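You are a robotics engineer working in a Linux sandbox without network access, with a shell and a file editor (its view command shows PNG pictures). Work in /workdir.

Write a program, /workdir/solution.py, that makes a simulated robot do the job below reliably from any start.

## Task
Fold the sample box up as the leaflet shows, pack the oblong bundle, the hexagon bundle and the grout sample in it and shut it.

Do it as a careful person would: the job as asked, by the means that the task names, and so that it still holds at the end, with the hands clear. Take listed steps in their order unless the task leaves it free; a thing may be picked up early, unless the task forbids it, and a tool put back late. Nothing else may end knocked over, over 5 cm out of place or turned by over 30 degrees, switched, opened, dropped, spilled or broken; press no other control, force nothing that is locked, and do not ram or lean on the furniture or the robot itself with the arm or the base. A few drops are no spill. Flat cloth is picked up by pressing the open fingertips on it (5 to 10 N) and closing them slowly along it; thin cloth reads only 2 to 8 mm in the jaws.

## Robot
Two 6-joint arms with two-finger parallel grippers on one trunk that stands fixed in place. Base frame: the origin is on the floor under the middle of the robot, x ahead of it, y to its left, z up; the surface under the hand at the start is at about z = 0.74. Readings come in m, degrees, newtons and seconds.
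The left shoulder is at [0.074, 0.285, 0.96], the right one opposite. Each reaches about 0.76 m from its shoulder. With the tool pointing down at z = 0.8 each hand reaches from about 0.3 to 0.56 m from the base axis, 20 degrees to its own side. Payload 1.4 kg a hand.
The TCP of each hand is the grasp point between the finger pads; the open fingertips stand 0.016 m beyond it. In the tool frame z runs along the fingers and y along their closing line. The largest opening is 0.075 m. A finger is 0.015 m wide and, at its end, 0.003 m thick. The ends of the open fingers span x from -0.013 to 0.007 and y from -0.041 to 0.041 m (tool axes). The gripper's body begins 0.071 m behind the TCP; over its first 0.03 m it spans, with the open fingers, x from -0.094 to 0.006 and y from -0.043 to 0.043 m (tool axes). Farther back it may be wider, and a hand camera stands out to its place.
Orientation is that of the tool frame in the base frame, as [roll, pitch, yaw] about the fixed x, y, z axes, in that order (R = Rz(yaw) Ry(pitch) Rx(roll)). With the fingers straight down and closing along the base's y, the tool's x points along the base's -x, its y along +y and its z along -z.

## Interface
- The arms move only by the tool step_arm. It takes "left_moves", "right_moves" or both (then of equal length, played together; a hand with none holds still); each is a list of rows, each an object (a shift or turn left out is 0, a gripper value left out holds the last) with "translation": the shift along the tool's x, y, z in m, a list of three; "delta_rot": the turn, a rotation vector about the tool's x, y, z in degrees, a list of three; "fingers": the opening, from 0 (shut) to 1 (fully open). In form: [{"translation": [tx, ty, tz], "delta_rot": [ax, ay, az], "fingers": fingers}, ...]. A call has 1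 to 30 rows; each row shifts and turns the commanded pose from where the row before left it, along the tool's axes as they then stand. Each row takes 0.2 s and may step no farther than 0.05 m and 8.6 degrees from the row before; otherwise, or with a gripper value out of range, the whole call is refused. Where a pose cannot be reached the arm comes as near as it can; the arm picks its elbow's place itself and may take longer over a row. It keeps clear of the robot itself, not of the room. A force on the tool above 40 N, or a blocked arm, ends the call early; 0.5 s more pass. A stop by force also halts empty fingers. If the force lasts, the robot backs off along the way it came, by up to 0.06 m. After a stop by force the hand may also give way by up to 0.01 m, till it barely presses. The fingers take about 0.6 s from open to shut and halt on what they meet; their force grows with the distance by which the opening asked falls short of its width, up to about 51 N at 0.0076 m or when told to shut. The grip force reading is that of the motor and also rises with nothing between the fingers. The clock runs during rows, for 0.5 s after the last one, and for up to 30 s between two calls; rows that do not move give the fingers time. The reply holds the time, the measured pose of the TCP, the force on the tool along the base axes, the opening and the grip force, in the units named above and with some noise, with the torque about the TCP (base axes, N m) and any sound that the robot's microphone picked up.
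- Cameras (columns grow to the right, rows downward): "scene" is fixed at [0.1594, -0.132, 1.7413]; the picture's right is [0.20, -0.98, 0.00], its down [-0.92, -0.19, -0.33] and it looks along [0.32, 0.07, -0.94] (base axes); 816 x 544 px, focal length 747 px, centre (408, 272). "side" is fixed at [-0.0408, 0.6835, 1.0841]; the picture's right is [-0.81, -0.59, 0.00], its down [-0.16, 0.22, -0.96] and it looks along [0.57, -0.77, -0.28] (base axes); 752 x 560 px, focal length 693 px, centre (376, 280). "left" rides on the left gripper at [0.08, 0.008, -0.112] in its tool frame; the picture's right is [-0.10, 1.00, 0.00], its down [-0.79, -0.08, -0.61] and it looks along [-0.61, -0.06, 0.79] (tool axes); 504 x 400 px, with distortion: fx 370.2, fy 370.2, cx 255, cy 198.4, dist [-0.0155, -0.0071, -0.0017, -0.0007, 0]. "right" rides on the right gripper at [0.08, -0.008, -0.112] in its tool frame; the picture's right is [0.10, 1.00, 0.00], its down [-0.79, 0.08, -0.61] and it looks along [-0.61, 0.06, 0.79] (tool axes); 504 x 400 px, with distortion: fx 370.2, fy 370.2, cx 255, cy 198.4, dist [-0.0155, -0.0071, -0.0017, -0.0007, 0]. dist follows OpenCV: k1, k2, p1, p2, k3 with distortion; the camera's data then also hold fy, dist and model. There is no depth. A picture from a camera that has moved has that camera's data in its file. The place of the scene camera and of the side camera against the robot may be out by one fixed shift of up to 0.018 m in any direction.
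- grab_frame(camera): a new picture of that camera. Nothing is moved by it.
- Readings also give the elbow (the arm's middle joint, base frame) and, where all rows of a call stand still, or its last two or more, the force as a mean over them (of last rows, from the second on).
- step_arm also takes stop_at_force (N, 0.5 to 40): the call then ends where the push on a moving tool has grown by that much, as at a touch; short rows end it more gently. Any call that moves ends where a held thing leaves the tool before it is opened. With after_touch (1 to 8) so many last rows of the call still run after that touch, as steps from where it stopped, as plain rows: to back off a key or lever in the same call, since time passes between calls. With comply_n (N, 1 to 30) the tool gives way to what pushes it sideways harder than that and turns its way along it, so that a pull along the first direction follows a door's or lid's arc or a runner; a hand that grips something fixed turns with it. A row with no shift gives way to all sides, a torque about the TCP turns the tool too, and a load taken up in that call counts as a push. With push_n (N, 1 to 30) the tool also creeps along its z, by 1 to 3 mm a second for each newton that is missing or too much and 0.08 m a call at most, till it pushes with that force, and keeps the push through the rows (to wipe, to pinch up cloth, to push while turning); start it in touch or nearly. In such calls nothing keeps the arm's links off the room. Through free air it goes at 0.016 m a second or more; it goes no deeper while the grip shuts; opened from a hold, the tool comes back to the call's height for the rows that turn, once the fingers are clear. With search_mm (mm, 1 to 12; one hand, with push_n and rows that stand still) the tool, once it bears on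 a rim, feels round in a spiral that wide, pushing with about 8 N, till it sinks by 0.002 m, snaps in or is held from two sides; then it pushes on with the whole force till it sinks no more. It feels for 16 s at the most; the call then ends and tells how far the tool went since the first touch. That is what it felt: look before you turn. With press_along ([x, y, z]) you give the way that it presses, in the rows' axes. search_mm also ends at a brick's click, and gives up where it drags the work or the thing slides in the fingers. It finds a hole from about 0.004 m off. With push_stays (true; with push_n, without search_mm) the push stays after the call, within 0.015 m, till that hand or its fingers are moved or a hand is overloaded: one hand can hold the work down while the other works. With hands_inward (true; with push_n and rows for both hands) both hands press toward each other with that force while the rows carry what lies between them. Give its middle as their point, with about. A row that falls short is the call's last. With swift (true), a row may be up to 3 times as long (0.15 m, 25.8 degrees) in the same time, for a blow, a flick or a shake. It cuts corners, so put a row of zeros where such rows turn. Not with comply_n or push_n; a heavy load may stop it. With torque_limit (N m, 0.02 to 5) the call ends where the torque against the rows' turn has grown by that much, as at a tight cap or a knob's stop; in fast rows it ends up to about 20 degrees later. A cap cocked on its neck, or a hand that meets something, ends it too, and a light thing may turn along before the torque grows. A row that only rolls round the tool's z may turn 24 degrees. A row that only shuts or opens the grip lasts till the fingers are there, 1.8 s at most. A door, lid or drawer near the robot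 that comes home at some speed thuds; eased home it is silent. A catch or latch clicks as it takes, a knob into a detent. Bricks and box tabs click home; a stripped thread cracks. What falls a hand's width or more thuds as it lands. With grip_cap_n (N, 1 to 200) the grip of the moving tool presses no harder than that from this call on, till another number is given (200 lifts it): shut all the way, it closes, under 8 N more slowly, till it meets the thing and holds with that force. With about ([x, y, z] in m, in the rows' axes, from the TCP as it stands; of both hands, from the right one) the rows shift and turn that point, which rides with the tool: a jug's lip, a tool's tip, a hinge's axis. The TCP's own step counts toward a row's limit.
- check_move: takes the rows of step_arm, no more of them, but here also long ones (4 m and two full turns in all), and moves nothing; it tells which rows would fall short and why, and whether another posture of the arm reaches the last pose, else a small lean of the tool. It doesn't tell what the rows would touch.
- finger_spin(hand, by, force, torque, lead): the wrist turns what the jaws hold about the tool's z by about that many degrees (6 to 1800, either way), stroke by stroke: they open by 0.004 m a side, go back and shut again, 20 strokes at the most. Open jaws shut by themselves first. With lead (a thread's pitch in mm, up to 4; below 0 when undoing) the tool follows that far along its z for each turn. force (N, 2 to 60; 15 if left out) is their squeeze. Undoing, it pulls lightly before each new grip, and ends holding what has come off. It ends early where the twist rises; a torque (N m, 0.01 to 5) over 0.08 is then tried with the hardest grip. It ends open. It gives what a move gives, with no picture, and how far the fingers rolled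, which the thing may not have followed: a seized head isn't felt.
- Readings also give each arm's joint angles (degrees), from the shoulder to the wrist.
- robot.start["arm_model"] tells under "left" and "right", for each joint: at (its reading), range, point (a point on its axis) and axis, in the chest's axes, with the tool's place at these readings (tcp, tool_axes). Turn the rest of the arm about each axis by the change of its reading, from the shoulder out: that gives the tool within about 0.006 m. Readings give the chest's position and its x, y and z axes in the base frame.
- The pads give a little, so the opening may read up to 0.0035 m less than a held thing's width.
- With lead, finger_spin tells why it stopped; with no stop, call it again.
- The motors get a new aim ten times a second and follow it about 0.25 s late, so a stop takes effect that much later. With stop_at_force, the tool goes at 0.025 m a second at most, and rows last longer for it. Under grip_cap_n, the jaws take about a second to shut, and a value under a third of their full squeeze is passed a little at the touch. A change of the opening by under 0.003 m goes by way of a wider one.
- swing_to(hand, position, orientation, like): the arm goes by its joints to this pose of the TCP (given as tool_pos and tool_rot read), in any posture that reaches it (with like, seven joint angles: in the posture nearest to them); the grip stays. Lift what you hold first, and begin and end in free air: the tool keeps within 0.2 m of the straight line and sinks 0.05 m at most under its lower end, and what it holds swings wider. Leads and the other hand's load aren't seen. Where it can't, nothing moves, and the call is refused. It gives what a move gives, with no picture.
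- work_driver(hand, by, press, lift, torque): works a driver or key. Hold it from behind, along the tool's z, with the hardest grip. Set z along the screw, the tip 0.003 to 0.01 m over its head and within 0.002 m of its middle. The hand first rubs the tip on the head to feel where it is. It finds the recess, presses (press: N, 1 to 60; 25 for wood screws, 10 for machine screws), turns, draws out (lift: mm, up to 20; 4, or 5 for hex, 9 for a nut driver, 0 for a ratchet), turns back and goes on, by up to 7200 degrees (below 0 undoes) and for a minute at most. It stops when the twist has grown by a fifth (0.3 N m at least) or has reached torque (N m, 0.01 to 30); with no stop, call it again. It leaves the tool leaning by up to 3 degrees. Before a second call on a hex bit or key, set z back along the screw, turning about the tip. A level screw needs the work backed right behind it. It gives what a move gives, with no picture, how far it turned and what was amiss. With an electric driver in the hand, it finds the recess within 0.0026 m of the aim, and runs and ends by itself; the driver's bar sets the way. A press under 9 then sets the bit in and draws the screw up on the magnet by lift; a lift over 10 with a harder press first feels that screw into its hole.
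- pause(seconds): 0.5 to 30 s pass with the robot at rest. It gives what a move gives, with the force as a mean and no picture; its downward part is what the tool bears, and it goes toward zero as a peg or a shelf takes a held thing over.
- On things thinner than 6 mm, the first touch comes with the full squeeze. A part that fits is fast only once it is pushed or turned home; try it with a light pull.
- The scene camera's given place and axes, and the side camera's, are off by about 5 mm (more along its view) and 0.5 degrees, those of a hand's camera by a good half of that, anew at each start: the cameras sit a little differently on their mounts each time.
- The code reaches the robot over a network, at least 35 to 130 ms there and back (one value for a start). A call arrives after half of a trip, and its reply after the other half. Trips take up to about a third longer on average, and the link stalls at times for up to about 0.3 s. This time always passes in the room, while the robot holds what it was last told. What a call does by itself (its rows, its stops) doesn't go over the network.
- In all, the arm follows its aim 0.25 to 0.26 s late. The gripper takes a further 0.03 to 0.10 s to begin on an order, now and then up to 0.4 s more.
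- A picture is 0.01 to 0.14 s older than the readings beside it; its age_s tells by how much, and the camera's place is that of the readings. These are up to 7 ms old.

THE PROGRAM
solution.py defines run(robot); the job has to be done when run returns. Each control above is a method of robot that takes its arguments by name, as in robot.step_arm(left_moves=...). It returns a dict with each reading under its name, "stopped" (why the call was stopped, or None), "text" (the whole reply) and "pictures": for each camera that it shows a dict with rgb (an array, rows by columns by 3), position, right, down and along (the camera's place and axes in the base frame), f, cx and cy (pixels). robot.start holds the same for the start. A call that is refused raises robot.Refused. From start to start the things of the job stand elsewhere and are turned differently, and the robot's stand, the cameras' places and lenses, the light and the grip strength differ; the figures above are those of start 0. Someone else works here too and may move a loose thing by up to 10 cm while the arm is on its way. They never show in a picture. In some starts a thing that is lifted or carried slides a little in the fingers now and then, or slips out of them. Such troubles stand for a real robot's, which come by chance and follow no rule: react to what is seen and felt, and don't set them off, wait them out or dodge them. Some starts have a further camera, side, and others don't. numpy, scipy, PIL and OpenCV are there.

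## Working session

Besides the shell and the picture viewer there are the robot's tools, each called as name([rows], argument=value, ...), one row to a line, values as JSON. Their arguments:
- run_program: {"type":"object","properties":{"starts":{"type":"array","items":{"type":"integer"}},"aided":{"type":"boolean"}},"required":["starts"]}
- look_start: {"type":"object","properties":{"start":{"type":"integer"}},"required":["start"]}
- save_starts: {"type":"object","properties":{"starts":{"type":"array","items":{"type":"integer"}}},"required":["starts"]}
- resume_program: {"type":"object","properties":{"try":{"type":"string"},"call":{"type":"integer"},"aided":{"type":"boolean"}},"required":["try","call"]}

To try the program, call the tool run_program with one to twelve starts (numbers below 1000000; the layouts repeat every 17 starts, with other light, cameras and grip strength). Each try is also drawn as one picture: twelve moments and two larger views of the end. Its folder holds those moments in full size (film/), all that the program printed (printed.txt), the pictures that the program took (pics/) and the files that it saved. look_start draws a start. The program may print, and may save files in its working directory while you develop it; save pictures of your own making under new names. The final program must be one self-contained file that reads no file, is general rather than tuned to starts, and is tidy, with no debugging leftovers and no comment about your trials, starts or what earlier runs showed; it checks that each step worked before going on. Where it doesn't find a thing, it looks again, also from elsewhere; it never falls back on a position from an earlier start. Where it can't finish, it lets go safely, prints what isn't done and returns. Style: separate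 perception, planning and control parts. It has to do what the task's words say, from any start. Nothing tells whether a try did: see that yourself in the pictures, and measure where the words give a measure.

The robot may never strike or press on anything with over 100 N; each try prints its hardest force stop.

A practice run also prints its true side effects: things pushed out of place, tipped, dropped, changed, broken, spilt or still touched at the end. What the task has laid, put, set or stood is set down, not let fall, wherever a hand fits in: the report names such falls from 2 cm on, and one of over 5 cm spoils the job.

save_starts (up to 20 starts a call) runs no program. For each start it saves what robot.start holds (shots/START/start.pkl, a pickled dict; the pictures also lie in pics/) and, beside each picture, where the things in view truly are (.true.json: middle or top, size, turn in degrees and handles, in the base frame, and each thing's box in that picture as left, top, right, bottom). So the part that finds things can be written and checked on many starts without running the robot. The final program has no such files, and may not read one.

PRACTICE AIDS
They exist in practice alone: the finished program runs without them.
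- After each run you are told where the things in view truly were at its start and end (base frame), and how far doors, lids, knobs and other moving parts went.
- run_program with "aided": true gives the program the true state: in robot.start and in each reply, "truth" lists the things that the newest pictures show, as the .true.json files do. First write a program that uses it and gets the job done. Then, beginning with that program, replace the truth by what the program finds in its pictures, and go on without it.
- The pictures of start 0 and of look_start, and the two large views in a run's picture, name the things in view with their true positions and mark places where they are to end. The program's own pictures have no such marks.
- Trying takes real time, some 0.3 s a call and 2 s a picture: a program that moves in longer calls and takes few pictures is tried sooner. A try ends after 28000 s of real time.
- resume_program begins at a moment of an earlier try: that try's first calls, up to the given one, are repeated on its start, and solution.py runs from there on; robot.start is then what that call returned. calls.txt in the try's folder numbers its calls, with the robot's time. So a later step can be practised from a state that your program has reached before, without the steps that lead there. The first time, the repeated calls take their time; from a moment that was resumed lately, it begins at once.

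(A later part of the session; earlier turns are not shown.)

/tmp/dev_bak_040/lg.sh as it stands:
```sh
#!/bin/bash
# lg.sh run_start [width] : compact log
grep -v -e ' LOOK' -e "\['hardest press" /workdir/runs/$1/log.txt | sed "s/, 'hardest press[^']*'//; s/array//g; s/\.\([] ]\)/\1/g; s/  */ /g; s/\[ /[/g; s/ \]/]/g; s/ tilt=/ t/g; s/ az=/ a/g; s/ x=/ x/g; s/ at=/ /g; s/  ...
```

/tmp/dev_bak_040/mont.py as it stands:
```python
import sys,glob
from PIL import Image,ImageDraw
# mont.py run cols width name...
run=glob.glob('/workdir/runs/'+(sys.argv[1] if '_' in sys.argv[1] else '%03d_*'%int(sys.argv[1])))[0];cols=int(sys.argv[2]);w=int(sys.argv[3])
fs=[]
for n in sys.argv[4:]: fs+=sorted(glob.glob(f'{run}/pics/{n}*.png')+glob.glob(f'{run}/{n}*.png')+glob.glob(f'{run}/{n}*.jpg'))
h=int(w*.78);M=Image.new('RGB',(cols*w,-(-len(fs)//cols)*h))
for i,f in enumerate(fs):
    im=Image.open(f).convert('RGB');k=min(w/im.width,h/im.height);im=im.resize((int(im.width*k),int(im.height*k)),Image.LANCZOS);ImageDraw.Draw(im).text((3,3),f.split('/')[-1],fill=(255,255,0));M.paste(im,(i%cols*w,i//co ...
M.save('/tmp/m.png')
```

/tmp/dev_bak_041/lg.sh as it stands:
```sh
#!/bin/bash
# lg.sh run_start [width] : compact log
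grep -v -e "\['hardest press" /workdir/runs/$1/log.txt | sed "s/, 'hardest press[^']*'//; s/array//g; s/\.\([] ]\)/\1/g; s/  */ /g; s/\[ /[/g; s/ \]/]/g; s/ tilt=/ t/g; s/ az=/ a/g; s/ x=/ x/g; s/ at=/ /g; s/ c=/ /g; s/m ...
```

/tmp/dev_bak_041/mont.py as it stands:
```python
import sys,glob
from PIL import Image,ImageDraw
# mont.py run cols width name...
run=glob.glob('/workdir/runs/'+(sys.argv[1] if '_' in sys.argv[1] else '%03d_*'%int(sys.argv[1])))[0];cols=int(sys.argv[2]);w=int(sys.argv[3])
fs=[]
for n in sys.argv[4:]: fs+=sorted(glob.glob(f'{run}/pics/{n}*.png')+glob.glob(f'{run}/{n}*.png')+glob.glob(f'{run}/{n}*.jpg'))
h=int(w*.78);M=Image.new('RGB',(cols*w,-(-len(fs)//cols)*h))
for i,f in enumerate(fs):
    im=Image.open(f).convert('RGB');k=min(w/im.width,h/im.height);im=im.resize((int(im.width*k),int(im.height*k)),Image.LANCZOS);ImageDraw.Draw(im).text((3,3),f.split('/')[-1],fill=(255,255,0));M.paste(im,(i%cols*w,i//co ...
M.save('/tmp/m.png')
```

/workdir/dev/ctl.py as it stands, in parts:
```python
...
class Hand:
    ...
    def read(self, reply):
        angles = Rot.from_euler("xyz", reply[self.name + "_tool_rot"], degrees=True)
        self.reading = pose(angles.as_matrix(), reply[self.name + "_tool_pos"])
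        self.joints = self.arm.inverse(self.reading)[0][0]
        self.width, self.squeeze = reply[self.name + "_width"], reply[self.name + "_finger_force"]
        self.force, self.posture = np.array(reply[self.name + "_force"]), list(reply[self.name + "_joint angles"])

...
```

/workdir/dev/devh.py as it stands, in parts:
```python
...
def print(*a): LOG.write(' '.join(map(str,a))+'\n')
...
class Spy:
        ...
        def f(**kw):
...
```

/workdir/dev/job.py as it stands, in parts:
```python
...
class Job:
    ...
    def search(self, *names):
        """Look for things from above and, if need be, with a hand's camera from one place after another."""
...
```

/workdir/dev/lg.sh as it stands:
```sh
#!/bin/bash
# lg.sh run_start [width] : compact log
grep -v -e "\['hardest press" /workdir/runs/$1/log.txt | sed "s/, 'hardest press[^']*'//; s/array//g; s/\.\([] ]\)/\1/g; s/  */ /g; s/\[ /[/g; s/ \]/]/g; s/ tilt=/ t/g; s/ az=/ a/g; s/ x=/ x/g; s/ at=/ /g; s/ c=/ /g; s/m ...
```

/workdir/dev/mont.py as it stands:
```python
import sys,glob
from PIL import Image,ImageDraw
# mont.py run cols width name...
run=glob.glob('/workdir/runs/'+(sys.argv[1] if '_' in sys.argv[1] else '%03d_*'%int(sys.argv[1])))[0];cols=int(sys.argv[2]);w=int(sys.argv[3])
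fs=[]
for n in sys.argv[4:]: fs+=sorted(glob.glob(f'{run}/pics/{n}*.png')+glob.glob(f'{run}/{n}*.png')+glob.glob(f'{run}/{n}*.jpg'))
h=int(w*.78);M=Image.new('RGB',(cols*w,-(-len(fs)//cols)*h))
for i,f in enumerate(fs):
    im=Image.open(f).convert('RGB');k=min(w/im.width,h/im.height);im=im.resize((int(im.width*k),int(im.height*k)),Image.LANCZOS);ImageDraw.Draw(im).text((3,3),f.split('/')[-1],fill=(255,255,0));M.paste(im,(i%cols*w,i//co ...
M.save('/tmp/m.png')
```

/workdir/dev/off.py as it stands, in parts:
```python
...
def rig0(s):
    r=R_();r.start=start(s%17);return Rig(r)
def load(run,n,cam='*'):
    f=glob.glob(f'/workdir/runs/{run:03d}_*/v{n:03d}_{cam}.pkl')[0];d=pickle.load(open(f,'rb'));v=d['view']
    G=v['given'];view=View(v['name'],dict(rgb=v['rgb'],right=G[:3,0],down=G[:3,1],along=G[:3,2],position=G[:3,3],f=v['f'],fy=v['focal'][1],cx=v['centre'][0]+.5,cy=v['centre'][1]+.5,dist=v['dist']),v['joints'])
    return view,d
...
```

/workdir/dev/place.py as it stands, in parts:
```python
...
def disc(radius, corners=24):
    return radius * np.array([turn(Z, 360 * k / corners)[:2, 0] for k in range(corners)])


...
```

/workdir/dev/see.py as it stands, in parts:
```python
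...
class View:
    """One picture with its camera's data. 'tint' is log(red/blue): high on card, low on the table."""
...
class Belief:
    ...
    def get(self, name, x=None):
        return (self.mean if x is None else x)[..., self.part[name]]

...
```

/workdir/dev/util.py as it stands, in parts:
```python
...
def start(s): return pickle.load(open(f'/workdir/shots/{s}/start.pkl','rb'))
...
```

View /tmp/m2.png

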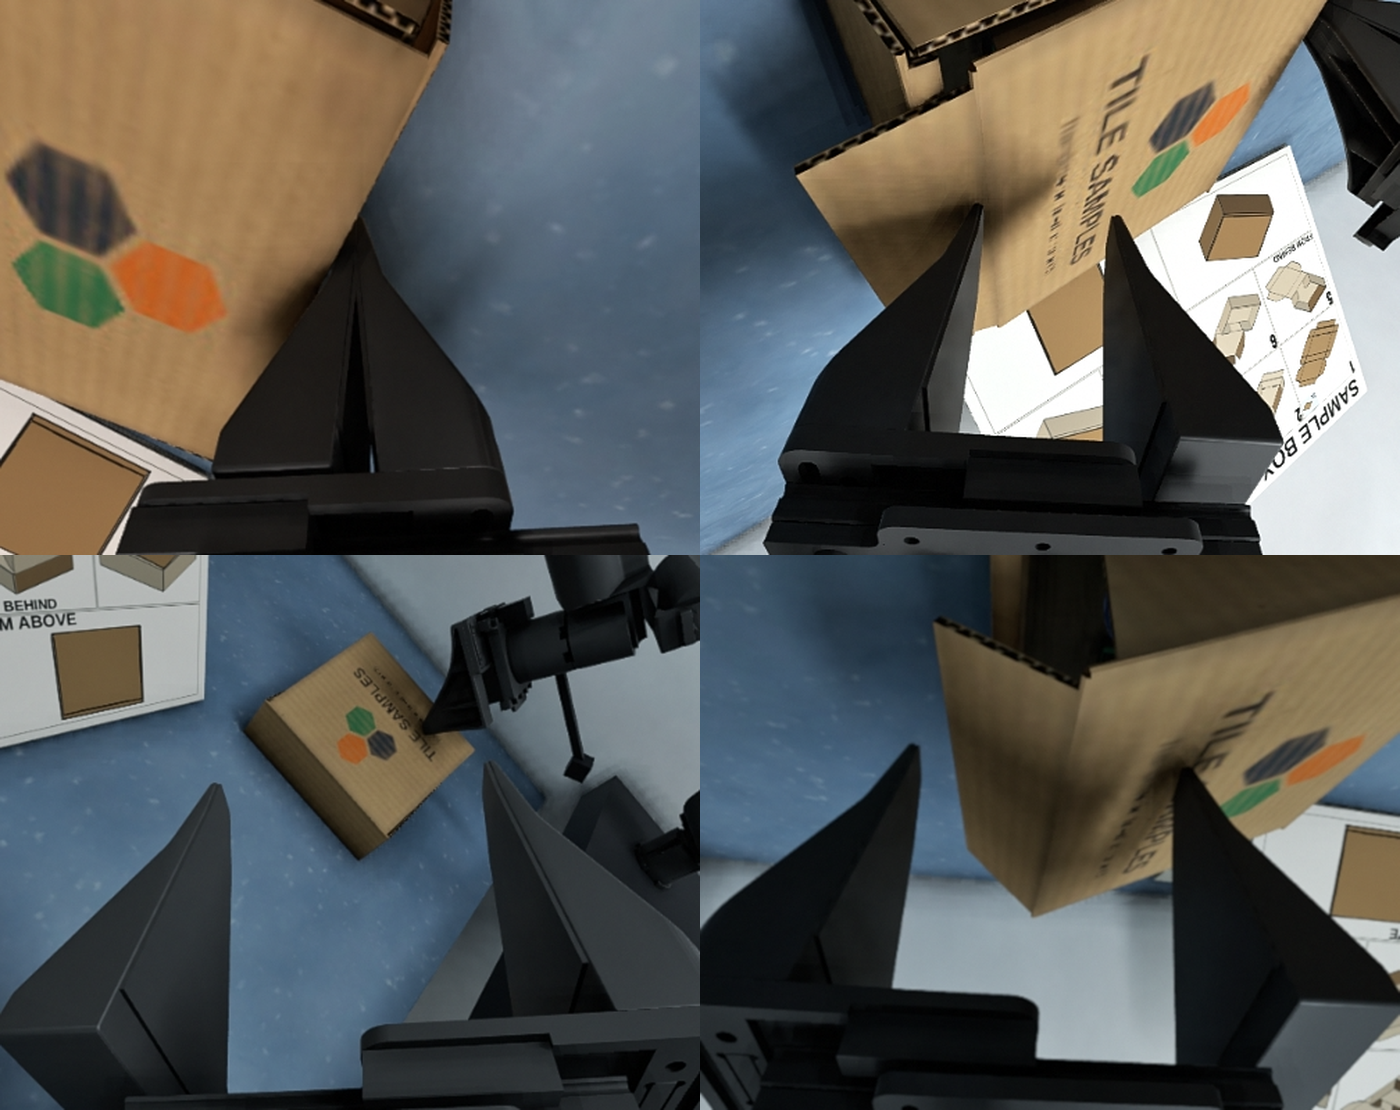

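```bash
cd /workdir; dev/lg.sh 041_start9 150 | sed -n '/packing the hexagon/,$p' | head -16; echo; dev/lg.sh 041_start9 150 | head -14;  echo; dev/lg.sh 041_start0 150 | head -16; echo; dev/lg.sh 041_start11 150 | sed -n '/DONE packing the hexagon/,/DONE packing the grout/p' | head -16; cat dev/place.py | sed -n '/^def find_thing/,$p'
```

```text
DONE packing the hexagon bundle 851 t=1208 cpu=230
P 851 carry grout sample 2.14 - | -
856 L lrs 166-0 0-0 206-0 box -7 -7 -2 
 SPOT right g 0.34 [688 -187] (([-8., -11]), -2)
packing the grout sample: it is not where it was
 SPOT right g 0.34 [688 -187] (([-8., -11]), -2)
 SPOT scene g 0.46 [689 -188] (([-7., -12]), 4)
 SPOT right g 0.83 [690 -186] (([-6., -10]), -4)
P 863 carry grout sample 1.10 - | -
868 L lrs 176-0 0-0 206-0 box -7 -7 -2 
 SPOT right g 0.56 [690 -190] (([-6., -14]), -6)
packing the grout sample: it is not where it was
 SPOT right g 0.56 [689 -190] (([-7., -14]), -2)
 SPOT scene g 0.43 [689 -187] (([-7., -11]), -4)
 SPOT right g 0.83 [690 -187] (([-6., -11]), -2)
P 875 carry grout sample 1.66 - | -

P 0 survey 0.95 [210.0038632520695, 161.7882437236545, 86.12160302600628] 0.00 - | -
 SPOT right o 0.82 [421 -294] (([1., -1]), 2)
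 SPOT right h 0.77 [317 -195] (([3., 0]), 0)
 SPOT right g 0.75 [705 -178] (([9., -2]), 4)
P 2 carry hexagon bundle 0.04 - | -
7 L lrs 116-1 40-0 169-4 box 0 -2 0 
 SPOT right h 0.88 [314 -194] (([0., 1]), 0)
 11 taken 0 r: w=50.5 [2 -1 2]
17 L rls 0-0 111-1 164-11 box 0 -2 1 
 21 put 0 r: w=50.5 [3 -2 4]
P 22 carry oblong bundle 0.82 - | -
27 L lrs 103-2 0-0 169-3 box 0 -3 1 
 SPOT right o 0.86 [418 -295] (([-2., -2]), 2)
 31 taken 0 r: w=50.9 [2 -0 1]

P 0 survey 0.56 [118.98095811310327, 137.8320198606051, 75.57430098013276] 0.00 - | -
 SPOT right o 0.68 [439 -364] (([-5., 1]), 0)
 SPOT right h 0.91 [357 -228] (([-1., 4]), 0)
 SPOT right g 0.83 [565 -246] (([-5., 1]), -5)
 SPOT scene o 0.05 [137 331] (([-307., 696]), -78)
 SPOT right o 0.57 [446 -361] (([2., 4]), 0)
 SPOT scene o 0.27 [443 -360] (([-1., 5]), 0)
 SPOT right o 0.09 [629 99] (([185., 464]), -24)
 SPOT scene o 0.86 [443 -362] (([-1., 3]), 0)
P 10 carry grout sample 0.75 - | -
15 L lrs 102-0 17-1 183-1 box -1 5 0 
 SPOT right g 0.85 [571 -244] (([1., 3]), -5)
 22 taken 0 r: w=46.5 [-0 -0 0]
28 L rls 0-0 97-0 189-2 box -2 5 0 
 34 put 0 r: w=46.5 [1 -3 2]
P 35 carry hexagon bundle 0.95 - | -

DONE packing the hexagon bundle 867 t=1243 cpu=232
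P 867 carry grout sample 0.95 - | -
872 L lrs 197-0 0-0 219-0 box -6 -8 -1 
 SPOT right g 0.62 [668 -209] (([-8., -16]), -1)
packing the grout sample: it is not where it was
 SPOT right g 0.62 [668 -209] (([-8., -16]), -1)
 SPOT scene g 0.06 [169 312] (([-507., 505]), -49)
 SPOT right g 0.80 [669 -203] (([-7., -10]), -1)
P 879 carry grout sample 1.55 - | -
884 L lrs 197-0 0-0 221-0 box -6 -8 -1 
 SPOT right g 0.75 [668 -207] (([-8., -14]), -1)
 888 taken 2 r: w=47.5 [-3 -1 -1]
894 L rls 54-1 157-0 158-0 box -6 -8 -1 
 901 put 2 r: w=47.5 [-0 1 -1]
 SPOT right g 0.74 [463 -97] (([-7., -7]), -2)
DONE packing the grout sample 903 t=1284 cpu=241
def find_thing(belief, view, name, around, reach, base=TABLE):
    """How well a thing's top is seen within reach of a place, and the pose of its middle."""
    height, found, yaws = ITEMS[name][2], around, np.arange(0, 180, 10)
    for cell, span in ((0.002, reach), (0.0007, 0.006)):
        grid = level_grid(found[:2] - span - 0.065, found[:2] + span + 0.065, cell, base + height)
        maps = colour_maps(belief, view, grid)
        score, frame = best_fit([(maps[colour], rings) for colour, rings in TOPS[name].items()], grid, yaws,
                                np.abs(grid - found)[..., :2].max(2) < span)
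        found, yaws = frame[:3, 3], rotvec(frame[:3, :3])[2] + np.arange(-8, 9, 2)
    return score, shifted(frame, -height / 2 * Z)
```

```bash
cd /workdir; sed -n '/^GRID/,/^def find_thing/p' dev/place.py | head -120; python3 dev/mont.py 041_start9 3 520 o0856_r o0868_r o0856_s; cp /tmp/m.png /tmp/m2.png; grep -h SPOT runs/041_start*/log.txt | awk '{k=$2" "$3; n[k]++; v[k]=v[k]" "$4} END{for(k in n) print k, v[k]}' | sed 's/ 0\./ /g'
```

```text
GRID = level_grid((0, -0.7), (1.0, 0.8), 0.005)


def top_view(belief, view, grid, *images):
    """The images laid onto a grid; what the camera doesn't see is not a number."""
    pixels, depth = view.project(belief.camera(view), grid)
    return [np.where(depth > 0.02, view.sample(image, pixels), np.nan) for image in images]


def best_fit(layers, grid, yaws, allowed=True):
    """Lay patterns of weighted outlines over their maps, at every place and turn; gives the best score and its pose."""
    cell, best = grid[0, 1, 0] - grid[0, 0, 0], (-np.inf, None)
    half = int(max(np.linalg.norm(ring, axis=1).max() for _, rings in layers for ring, _ in rings) / cell) + 2
    padded = [np.pad(np.float32(kind), half) for kind, _ in layers]
    for yaw in yaws:
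        score, most = 0, 0
        for kind, (_, rings) in zip(padded, layers):
            pattern = np.zeros((2 * half + 1,) * 2, np.float32)
            for ring, weight in rings:
                cv2.fillPoly(pattern, [np.int32(16 * (ring @ turn(Z, yaw)[:2, :2].T / cell + half))], weight, shift=4)
            score, most = score + cv2.matchTemplate(kind, pattern, cv2.TM_CCORR), most + np.abs(pattern).sum()
        score = np.where(allowed, score / most, -1)
        at = np.unravel_index(score.argmax(), score.shape)
        best = max(best, (score[at], pose(turn(Z, yaw), grid[at])), key=lambda fit: fit[0])
    return best


def find_blank(belief, view):
    """Search the whole table for the flat blank; gives the share of it that was seen, and its pose."""
    tint, = top_view(belief, view, GRID, view.tint)
    rings = [ring for *_, ring in PANELS.values()]
    around = [(cv2.convexHull(np.float32(ring[:, None] + disc(0.022, 8)).reshape(-1, 2))[:, 0], -1) for ring in rings]
    return best_fit([(1.0 * (tint > 0.25) - (tint < -0.15), around + [(ring, 1) for ring in rings])], GRID, range(-180, 180, 3))


def find_site(belief, views):
    """The outline of the table and the pose of the leaflet (x from its front foot to the back), or None."""
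    blue, pale = np.zeros((2, *GRID.shape[:2]), bool)
    for view in views:
        tint, light = top_view(belief, view, GRID, view.tint, view.light)
        blue |= (tint < -0.27) & (light > 4.0)
        pale |= (tint > -0.16) & (light > 4.3)
    local = apply(inv(belief.box()), GRID.reshape(-1, 3))[:, :2]
    blank = np.any([EDGES.inside(i, local, 0.008) for i in range(len(PANELS))], 0).reshape(blue.shape)
    blue = cv2.morphologyEx(np.uint8(blue), cv2.MORPH_OPEN, np.ones((3, 3))) > 0
    labels = cv2.connectedComponents(cv2.dilate(np.uint8(blue | blank), np.ones((5, 5))))[1]
    blue &= labels == labels[blank][0]
    table = cv2.convexHull(np.float32(GRID[blue][:, :2]))[:, 0].astype(float)
    half = LEAFLET[1] / 2
    rings = [(rectangle(-0.03, 0.06, -half - 0.05, half + 0.05), 1), (rectangle(0, 0.06, -half, half), -1)]
    near = np.linalg.norm(GRID - belief.box()[:3, 3], axis=2) < 0.42
    score, leaflet = best_fit([(np.where(blue | blank, 1, -1.0 * pale), rings)], GRID, range(-80, 81, 2), near)
    return table, (leaflet if score > 0.5 else None)


def find_corner(table):
    """The pose of the corner in which the table stands: one wall lies beyond its x, the other before its y."""
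    rim = np.concatenate([np.linspace(a, b, int(np.linalg.norm(b - a) / 0.01) + 1, endpoint=False)
                          for a, b in zip(table, np.roll(table, -1, 0))])

    def fit(yaw):
        x, y = (rim @ turn(Z, yaw)[:2, :2]).T
        support = np.exp(-(np.min([x.max() - x, y - y.min(), x - x.min()], 0) / 0.012) ** 2).sum()
        return support, pose(turn(Z, yaw), turn(Z, yaw) @ [x.max(), y.min(), TABLE])

    return max(map(fit, range(-30, 56)), key=lambda found: found[0])[1]


# What each thing's top shows: for each colour, outlines where it is (+) and where it is not (-).
TOPS = {"oblong bundle": {"green": [(oblong(0.114, 0.063), -0.5), (oblong(0.102, 0.051), 1), (oblong(0.023, 0.063), 0)],
                          "white": [(oblong(0.04, 0.048), -1), (oblong(0.022, 0.051), 1)]},
        "hexagon bundle": {"white": [(oblong(0.055, 0.075), -0.4), (oblong(0.046, 0.051), -1), (oblong(0.029, 0.051), 1)],
                           "slate": [(disc(0.028, 6), 1), (oblong(0.032, 0.06), 0)]},
        "grout sample": {"cobalt": [(disc(0.031), -0.5), (disc(0.0245), 1), (oblong(0.035, 0.017), 0)],
                         "white": [(disc(0.0245), -0.5), (oblong(0.034, 0.016), 1)]}}


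def colour_maps(belief, view, grid):
    """For each colour: 1 where the grid shows it, -1 where it shows another, 0 where it is dark or unseen."""
    tint, light, green = top_view(belief, view, grid, view.tint, view.light, view.green)
    slate = (view.tint < -0.25) & (view.tint > -0.6) & (view.light > 4.0)
    bright = (np.median(view.light[slate]) if slate.sum() > 500 else 4.7) + 0.2
    letters = np.ones((int(0.004 / (grid[0, 1, 0] - grid[0, 0, 0])) // 2 * 2 + 1,) * 2)
    white = cv2.morphologyEx(np.uint8((light > bright) & (np.abs(tint) < 0.22) & (green < 0.12)), cv2.MORPH_CLOSE, letters) > 0
    masks = {"white": white, "green": green > 0.22, "cobalt": tint < -0.62,
             "slate": (tint < -0.17) & (tint > -0.62) & (green < 0.15) & ~white}
    return {colour: np.where(mask, 1, -1.0 * (light > 3.9)) for colour, mask in masks.items()}


def find_thing(belief, view, name, around, reach, base=TABLE):
right g  83 85 86 71 82 83 90 79 76 62 62 80 75 74 86 81 92 74 84 90 91 80 60 91 89 81 75 34 34 83 56 56 83 44 43 09 50 50 83 46 47 07 56
right h  91 56 60 81 79 87 69 87 88 83 72 65 87 58 87 82 72 61 93 85 89 82 83 83 70 90 87 86 72 77 88 87 88
scene g  06 79 46 43 16 85 52 17 85
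scene h  44 95 69 92
right o  68 57 09 82 69 08 82 46 52 79 83 85 71 85 79 83 52 80 87 73 77 81 79 82 65 82 86 77 77
left o  69 73 69
scene o  05 27 86 76 68 06 44 35
```

View /tmp/m2.png

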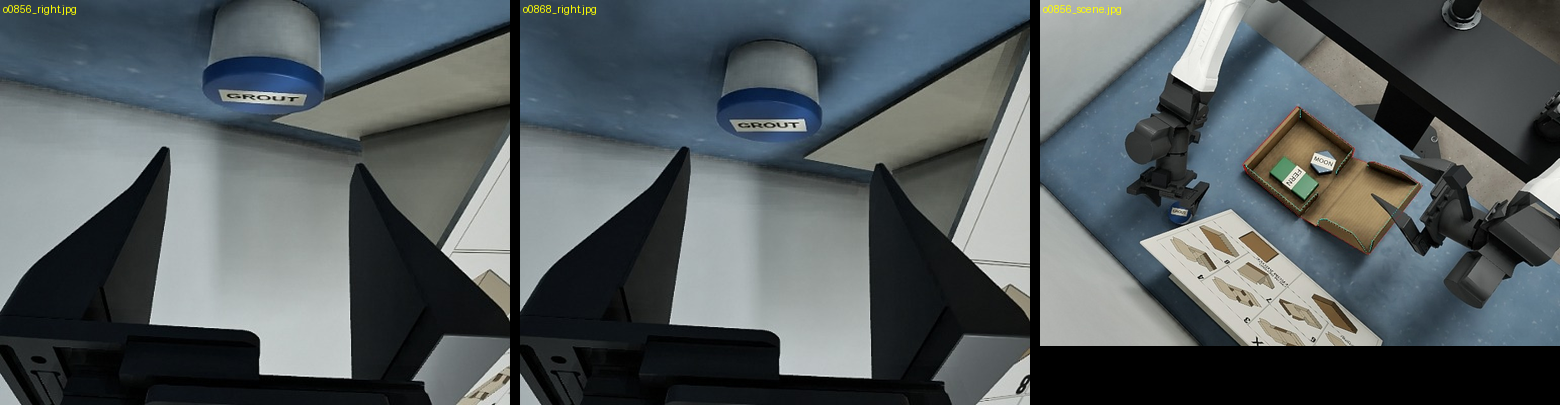

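```bash
cd /workdir; dev/lg.sh 041_start9 170 | sed -n '/DONE moving/,/DONE the near side/p' | head -30; cat > dev/wload.py <<'E'
import gzip
exec(open('/workdir/dev/off.py').read())
def wload(run,n):
    W=pickle.load(gzip.open(f'/workdir/runs/{run}/w{n:04d}.pkl.gz'));views=[]
    for v in W['views']:
        G=v['given'];V=View(v['name'],dict(rgb=v['rgb'],right=G[:3,0],down=G[:3,1],along=G[:3,2],position=G[:3,3],f=v['f'],fy=v['focal'][1],cx=v['centre'][0]+.5,cy=v['centre'][1]+.5,dist=v['dist']),v['joints'],v['cast'])
        V.kind,V.table=np.float32(v['kind']),v['table'];views.append(V)
    B=rig0(int(run.split('start')[1])).belief;B.mounts=W['mounts'];B.locked=W['locked'];B.mean,B.cov=[x.copy() for x in W['after']]
    return B,views,W
E
cat > /tmp/g.py <<'E'
exec(open('/workdir/dev/wload.py').read())
exec(open('/workdir/dev/place.py').read().replace('''"white": [(disc(0.0245), -0.5)''','''"pale": [(disc(0.0245), -0.5)''').replace('masks = {"white": white,','masks = {"white": white, "pale": cv2.morphologyEx(np.uint8((light > 3.9) & (tint > -0.25)), cv2.MORPH_CLOSE, letters) > 0,').replace('def find_thing','def find_thing2').replace('TOPS','TOPS2').replace('colour_maps','colour_maps2'))
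import re
for run in sorted(glob.glob('/workdir/runs/041_*')):
    L=open(run+'/log.txt').read().split('\n');out=[]
    for a,b in zip(L,L[1:]):
        if ' LOOK' in a and 'SPOT right g' in b:
            B,V,W=wload(run.split('/')[-1],int(a.split()[0]));v=[v for v in V if v.name=='right'][0];t=W['truth'].get('grout sample')
            if not t: continue
            at=np.array(t['centre']);r=[f(B,v,'grout sample',at,.06) for f in (find_thing,find_thing2)];e=find_thing2(B,v,'grout sample',at+[-.12,0,0],.04)[0]
            out.append('%.2f>%.2f(%.0f) e%.2f'%(r[0][0],r[1][0],1000*np.linalg.norm((r[0][1]-r[1][1])[:2,3]),e))
    print(run[-7:],*out)
E
python3 /tmp/g.py
```

```text
DONE moving the samples aside 46 t=50 cpu=10
P 46 lift near 0.05 l 0.05 [-74 55 3] t7 a106 x82 | -
51 L rls 79-0 61-2 191-2 box -4 -4 0 
54 L ls 36-1 189-2 box -4 -4 0 
 59 rolled 0 l: w=47.4 [-4 0 6]
64 L lrs 71-2 77-0 172-5 box -4 -5 0 near=5/5
 68 rolled 0 l: w=49.4 [11 -3 4]
73 L lrs 63-1 82-0 168-7 box -3 -4 0 near=19/20
P 74 near 2.40 l 1.01 -55.0 t16 a90 x66 | r 0.25 [25 -55 3] t12 a-60 x89
79 L lrs 33-0 80-0 183-3 box -4 -5 0 
 >> 81 ['right OOR: row 3 (row 3: the arm would meet the other arm; short by 0.01 m and 2.0 degrees)']
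the left arm's command is uncertain: it found no way there; nothing moved
the near side: a move was stopped: out of reach
 >> 83 ['left OOR: row 4 (row 4: the arm would meet the other arm; short by 0.006 m and 0.0 degrees)']
 >> 86 ['left OOR: row 5 (row 5: the arm would meet the other arm; short by 0.024 m and 1.0 degrees)', 'right hand out of reach, approached as far as the arm can: row 5 (
95 L lrs 62-0 14-0 137-1 box -4 -5 0 near=20/20~20 nfe=0/-0~20 nbe=-0/0~20
100 L lrs 83-0 98-0 163-12 box -4 -4 0 near=20/20 nfe=0/-0 nbe=3/0
P 100 near inf - | -
the near side: no way to reach the near
106 L lrs 53-0 67-0 148-1 box -4 -4 0 near=20/20~20 nfe=13/-0 nbe=14/0~5
111 L lrs 57-4 80-4 161-11 box -4 -4 0 near=29/20 nfe=7/-0 nbe=12/0
P 111 near 5.61 l 2.12 0.0 t24 a90 x64 | r 0.29 [25 -55 3] t24 a-90 x-125
117 L lrs 34-13 93-3 177-2 box -4 -4 0 near=29/20 nfe=7/-0 nbe=12/0
 143 over near=144 nbe=-20 nfe=-20 0 l: w=0.0 [14 3 -1] r: w=0.3 [7 -2 3]
153 L lrs 116-0 107-0 181-1 box -5 -4 -1 near=88/87 nfe=-13/-13 nbe=-12/-13
DONE the near side 153 t=219 cpu=59
_start0 0.88>0.88(0) e0.03 0.86>0.87(0) e0.00
_start1 0.82>0.82(0) e0.03 0.89>0.89(0) e0.08
start11 0.62>0.63(1) e0.03 0.75>0.76(1) e0.03
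_start3 0.83>0.85(1) e0.06 0.91>0.91(0) e0.03
_start7 0.90>0.90(0) e0.11 0.91>0.91(0) e0.03
_start8 0.90>0.91(0) e0.03 0.89>0.89(0) e0.03
_start9 0.34>0.34(0) e0.03 0.56>0.57(0) e0.03 0.44>0.47(1) e0.03 0.51>0.51(1) e0.03 0.46>0.48(1) e0.03 0.55>0.56(0) e0.02
```

```bash
cd /workdir; grep -h "fall short" runs/0[34]*/log.txt | cut -c1-420 | sort | uniq | head -6; grep -l "meet the other" runs/0[34]*/log.txt | wc -l;  ls -d runs/0[34]* | wc -l; for f in $(grep -l "meet the other" runs/0[34]*/log.txt); do echo $f $(grep -e PLAN -e "meet the other" $f | grep -B1 -m1 "meet the other" | cut -c1-60); done; grep -n "PLAN" runs/041*/log.txt | grep '| [lr] ' | sed 's/c=/ /g' | python3 -c "
import sys,re
for l in sys.stdin:
    m=re.search(r'start(\d+).*PLAN \d+ (.*?) ([\d.]+) [lr]\s+([\d.]+) .*\| [lr]\s+([\d.]+)',l)
    x=float(m[3])-float(m[4])-float(m[5])
    if x>0.45: print(m[1],m[2],'%.2f'%x,end='; ')"
```

```text
  >> 201 ['right hand would fall short: row 14, 15 (row 14: the arm would meet the other arm; short by 0.017 m and 3.0 degrees; no clear posture reaches the last pose from here; it does with the tool turned by [26.0, 14.0, -1.0] degrees about the base axes)']
  >> 202 ['left hand would fall short: row 17 (row 17: the arm would meet the other arm; short by 0.006 m and 4.0 degrees; no clear posture reaches the last pose from here; it does with the tool turned by [20.0, -18.0, 14.0] degrees about the base axes)', 'right hand would fall short: row 17 (row 17: the arm would meet the other arm; short by 0.021 m and 4.0 degrees; no clear posture reaches the last pose from here; 
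  >> 203 ['right hand would fall short: row 20 (row 20: the arm would meet the other arm; short by 0.019 m and 3.0 degrees; no clear posture reaches the last pose from here; it does with the tool turned by [26.0, 14.0, -1.0] degrees about the base axes)']
  >> 204 ['right hand would fall short: row 28 (row 28: the arm would meet the other arm; short by 0.018 m and 2.0 degrees; no clear posture reaches the last pose from here; it does with the tool turned by [26.0, 14.0, -1.0] degrees about the base axes)']
  >> 205 ['right hand would fall short: row 12, 13 (row 12: the arm would meet the other arm; short by 0.038 m and 5.0 degrees; no clear posture reaches the last pose from here; it does with the tool turned by [26.0, 14.0, -1.0] degrees about the base axes)']
  >> 206 ['right hand would fall short: row 28 (row 28: the arm would meet the other arm; short by 0.014 m and 2.0 degrees; no clear posture reaches the last pose from here; it does with the tool turned by [26.0, 14.0, -1.0] degrees about the base axes)']
22
66
runs/030_start0/log.txt PLAN far front ear 7.21 r c=6.18 at=122.0 tilt=24 az=180 x=9 >> 176 None ['right hand out of reach, approached as far a
runs/030_start17/log.txt PLAN far front ear 6.87 r c=5.83 at=122.0 tilt=24 az=180 x=9 >> 193 None ['right hand out of reach, approached as far a
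runs/030_start34/log.txt PLAN far front ear 6.89 r c=5.85 at=122.0 tilt=24 az=180 x=9 >> 181 None ['right hand out of reach, approached as far a
runs/031_start34/log.txt PLAN slide 0.00 l c=0.00 at=[-122. 0. 0.] tilt=2 az=-1 >> 269 None ['right hand out of reach, approached as far a
runs/031_start51/log.txt PLAN slide 0.00 l c=0.00 at=[-122. 0. 0.] tilt=0 az=-1 >> 280 None ['right hand out of reach, approached as far a
runs/033_start17/log.txt PLAN lift near 0.00 l c=0.00 at=[-72. 55. 3.] tilt=3 az=- >> 19 ['left hand out of reach, approached as far as the a
runs/033_start34/log.txt PLAN lift near 0.00 l c=0.00 at=[-72. 55. 3.] tilt=3 az=- >> 21 ['left hand out of reach, approached as far as the a
runs/033_start51/log.txt PLAN lift near 0.00 l c=0.00 at=[-72. 55. 3.] tilt=3 az=- >> 10 ['left hand out of reach, approached as far as the a
runs/036_start0/log.txt PLAN 200 near 1.55 l c=0.66 at=-55.0 tilt=24 az=112 x=62 | r >> 201 ['right hand would fall short: row 14, 15 (row 14:
runs/036_start9/log.txt PLAN 324 far front ear 150 lead 0 1.04 r c=0.88 at=[ 121. -1 >> 338 ['right hand out of reach, approached as far as the
runs/037_start0/log.txt PLAN 244 far front ear 150 lead 0 1.22 r c=1.07 at=[ 121. -1 >> 257 ['right hand out of reach, approached as far as the
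runs/037_start15/log.txt PLAN 229 slide [37. -1. 10.] 1 0.00 l c=0.00 at=[-122. 0. >> 237 ['left hand out of reach, approached as far as the
runs/037_start26/log.txt PLAN 71 near 2.16 l c=0.97 at=-55.0 tilt=16 az=90 x=66 | r c >> 77 ['right hand out of reach, approached as far as the
runs/037_start43/log.txt PLAN 94 near 2.20 l c=1.00 at=-55.0 tilt=16 az=90 x=66 | r c >> 100 ['right hand out of reach, approached as far as the
runs/038_start0/log.txt 2 0.60 left hand would fall short: row 15, 16, 17, 18, 19, 2
runs/038_start1/log.txt 2 0.50 left hand would fall short: row 23, 24, 25, 26, 27, 2
runs/039_start0/log.txt PLAN 523 near wing 1.98 r c=0.84 at=200.0 tilt=24 az=-112 x= >> 525 ['left hand out of reach, approached as far as the
runs/039_start15/log.txt PLAN 555 near wing 1.83 r c=0.71 at=200.0 tilt=24 az=-112 x= >> 557 ['right hand out of reach, approached as far as the
runs/039_start47/log.txt PLAN 638 lid lift 1.29 l c=0.62 at=[-45. 308. 0.] tilt=30 >> 650 ['left hand out of reach, approached as far as the
runs/039_start9/log.txt PLAN 262 slide [37. -1. 10.] 1 0.00 l c=0.00 at=[-122. 0. >> 270 ['left hand out of reach, approached as far as the
runs/040_start11/log.txt PLAN 979 tuck 2.12 r c=2.11 at=-30.0 tilt=14 az=-180 x=180 | >> 1068 ['right hand out of reach, approached as far as th
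runs/041_start9/log.txt PLAN 74 near 2.40 l c=1.01 at=-55.0 tilt=16 az=90 x=66 | r c >> 81 ['right hand out of reach, approached as far as the
0 near back ear 150 lead 44 0.87; 0 near wing 0.46; 1 near 2.02; 1 near front ear 150 lead 22 0.57; 1 near back ear 150 lead 44 0.87; 1 near wing 0.47; 11 near 1.23; 11 far front ear 150 lead 22 0.52; 11 near back ear 150 lead 44 0.85; 11 far back ear 150 lead 22 0.53; 11 far wing 0.45; 11 near wing 1.88; 3 near 2.86; 3 far 0.72; 3 near front ear 150 lead 0 0.76; 3 far front ear 150 lead 22 0.69; 3 near back ear 150 lead 44 0.98; 3 far back ear 150 lead 22 0.52; 3 near wing 1.37; 3 lid lift 0.51; 7 near 1.74; 7 near front ear 150 lead 22 0.74; 7 far front ear 150 lead 22 0.54; 7 near back ear 150 lead 44 1.00; 7 far back ear 150 lead 22 0.54; 7 near wing 0.47; 8 far front ear 150 lead 22 0.52; 8 near back ear 150 lead 44 0.87; 8 far back ear 150 lead 22 0.52; 8 far wing 1.52; 8 near wing 0.47; 9 near 1.14; 9 near 3.20; 9 near back ear 150 lead 44 0.99; 9 near wing 1.39; 
```

```bash
cd /workdir; cat > dev/lerr.py <<'E'
# lerr.py run [thr]: looks with large errors or AMISS, with the preceding plan
import sys,re,glob
thr=float(sys.argv[2]) if len(sys.argv)>2 else 7
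for f in sorted(glob.glob(f'/workdir/runs/{sys.argv[1]}*/log.txt')):
    plan='';out=[];N=0
    for l in open(f):
        if l.startswith('PLAN'): plan=' '.join(w for w in l.split()[2:6] if w.isalpha() and len(w)>1)
        if ' LOOK' in l:
            N+=1;bad=[f'{k}={a}/{b}' for k,a,b in re.findall(r'(\w+)=(-?\d+)/(-?\d+)',l) if abs(int(a)-int(b))>thr and not (k in('nw','fw') and 'tuck' in plan)]
            am=re.search(r'AMISS [\d.]+',l)
            if bad or am: out.append(f"{l.split()[0]}[{plan}] {'A'+am[0][6:] if am else ''} "+' '.join(bad))
    print(f.split('/')[-2],N,'; '.join(out))
E
python3 dev/lerr.py 041 | cut -c1-1300
```

```text
041_start0 79 253[lift front]  inner=4/25; 279[near front ear] A1.2 
041_start1 83 337[lift front]  inner=16/24; 343[lift front]  inner=16/24
041_start11 88 209[lift far]  far=9/22; 214[lift far]  far=12/22; 217[lift far]  far=13/22; 226[lift far]  far=12/29; 236[lift far]  far=9/34; 316[lift front]  inner=4/19; 321[lift front]  inner=4/19; 546[lift far wing]  fw=9/19; 561[lift far wing] A1.3 ; 908[raise] A3.4 
041_start3 90 557[slide] A1.1 ; 739[back] A1.0 ; 814[carry hexagon bundle] A1.1 ; 900[tuck] A1.0 ; 963[tuck] A1.3 ; 996[tuck] A1.6 lid=85/94; 1031[tuck] A1.2 ; 1066[tuck] A1.3 ; 1078[tuck]  lid=86/94
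041_start7 96 202[lift far]  far=9/28; 213[lift far]  far=9/34; 474[roll]  inner=84/92; 479[roll]  inner=84/92; 484[roll]  inner=84/92; 987[tuck] A1.0 lid=86/55 flap=14/29; 992[tuck] A2.0 back=27/51 lid=83/55 flap=6/29; 997[tuck] A1.4 flap=8/29; 1003[tuck] A1.0 flap=16/29; 1024[tuck]  back=76/53 lid=37/57 flap=16/29; 1029[tuck] A1.5 back=68/53 lid=38/57 flap=62/29; 1034[tuck] A1.2 lid=46/57 flap=46/29; 1040[tuck] A1.5 lid=48/57 flap=45/29; 1061[tuck] A1.1 flap=45/29; 1126[tuck] A1.7 
041_start8 76 242[lift front]  inner=3/11
041_start9 82 106[near inf]  nfe=13/-0 nbe=14/0; 111[near inf]  near=29/20 nbe=12/0; 117[near]  near=29/20 nbe=12/0; 525[lift far wing]  fw=16/24
```

```bash
cd /workdir; dev/lg.sh 041_start11 130 | sed -n '/lift far 0/,/DONE the far side/p' | head -24; dev/lg.sh 041_start11 130 | grep -e '^316' -e '^321' -e '^326' -e '^908'; python3 dev/mont.py 041_start11 3 520 o0209 o0316 o0908; cp /tmp/m.png /tmp/m2.png
```

```text
P 168 lift far 0.46 l 0.46 [74 55 3] t7 a74 x98 | -
173 L rls 118-0 75-1 196-14 box -5 -5 0 
176 L ls 49-2 195-14 box -5 -5 0 
 183 rolled 0 l: w=50.1 [9 -0 7]
188 L lrs 64-2 96-0 189-13 box -4 -5 0 far=10/11
 192 rolled 0 l: w=51.1 [1 -4 5]
198 L lrs 23-0 85-1 161-20 box -4 -6 0 far=16/22~11
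204 L lrs 18-0 50-0 148-19 box -4 -6 0 far=16/22~11
209 L lrs 107-4 62-15 191-18 box -4 -6 0 far=9/22
P 209 lift far 0.59 l 0.59 [74 55 3] t7 a74 x98 | -
214 L rls 106-1 53-2 185-21 box -4 -6 0 far=12/22
217 L ls 31-4 181-20 box -4 -6 0 far=13/22
 221 rolled 0 l: w=48.4 [3 -2 6]
226 L lrs 30-10 85-1 174-29 box -5 -6 0 far=12/29
 231 rolled 0 l: w=51.1 [6 -2 6]
236 L lrs 20-0 81-0 152-24 box -5 -6 0 far=9/34~11
242 L lrs 44-4 118-0 188-21 box -5 -6 0 far=35/34
P 242 far 0.99 l 0.61 55.0 t32 a45 x135 | r 0.21 [-25 30 3] t12 a-120 x-59
248 L lrs 59-1 22-1 161-21 box -5 -6 0 
 271 over far=150 fbe=-38 ffe=-39 0 l: w=0.1 [-6 -2 -3] r: w=0.0 [-0 -1 0]
280 L lrs 95-4 114-1 193-11 box -6 -7 0 far=95/95 ffe=-41/-41 fbe=-39/-38
DONE the far side 280 t=387 cpu=81
316 L lrs 72-5 78-0 173-28 box -5 -7 0 inner=4/19~10
321 L lrs 76-0 118-2 181-27 box -5 -7 0 inner=4/19~10
326 L lrs 119-0 100-0 208-32 box -5 -7 0 inner=21/19
908 L rls 0-27 85-0 221-0 AMISS 3.4** box -6 -8 -1 
```

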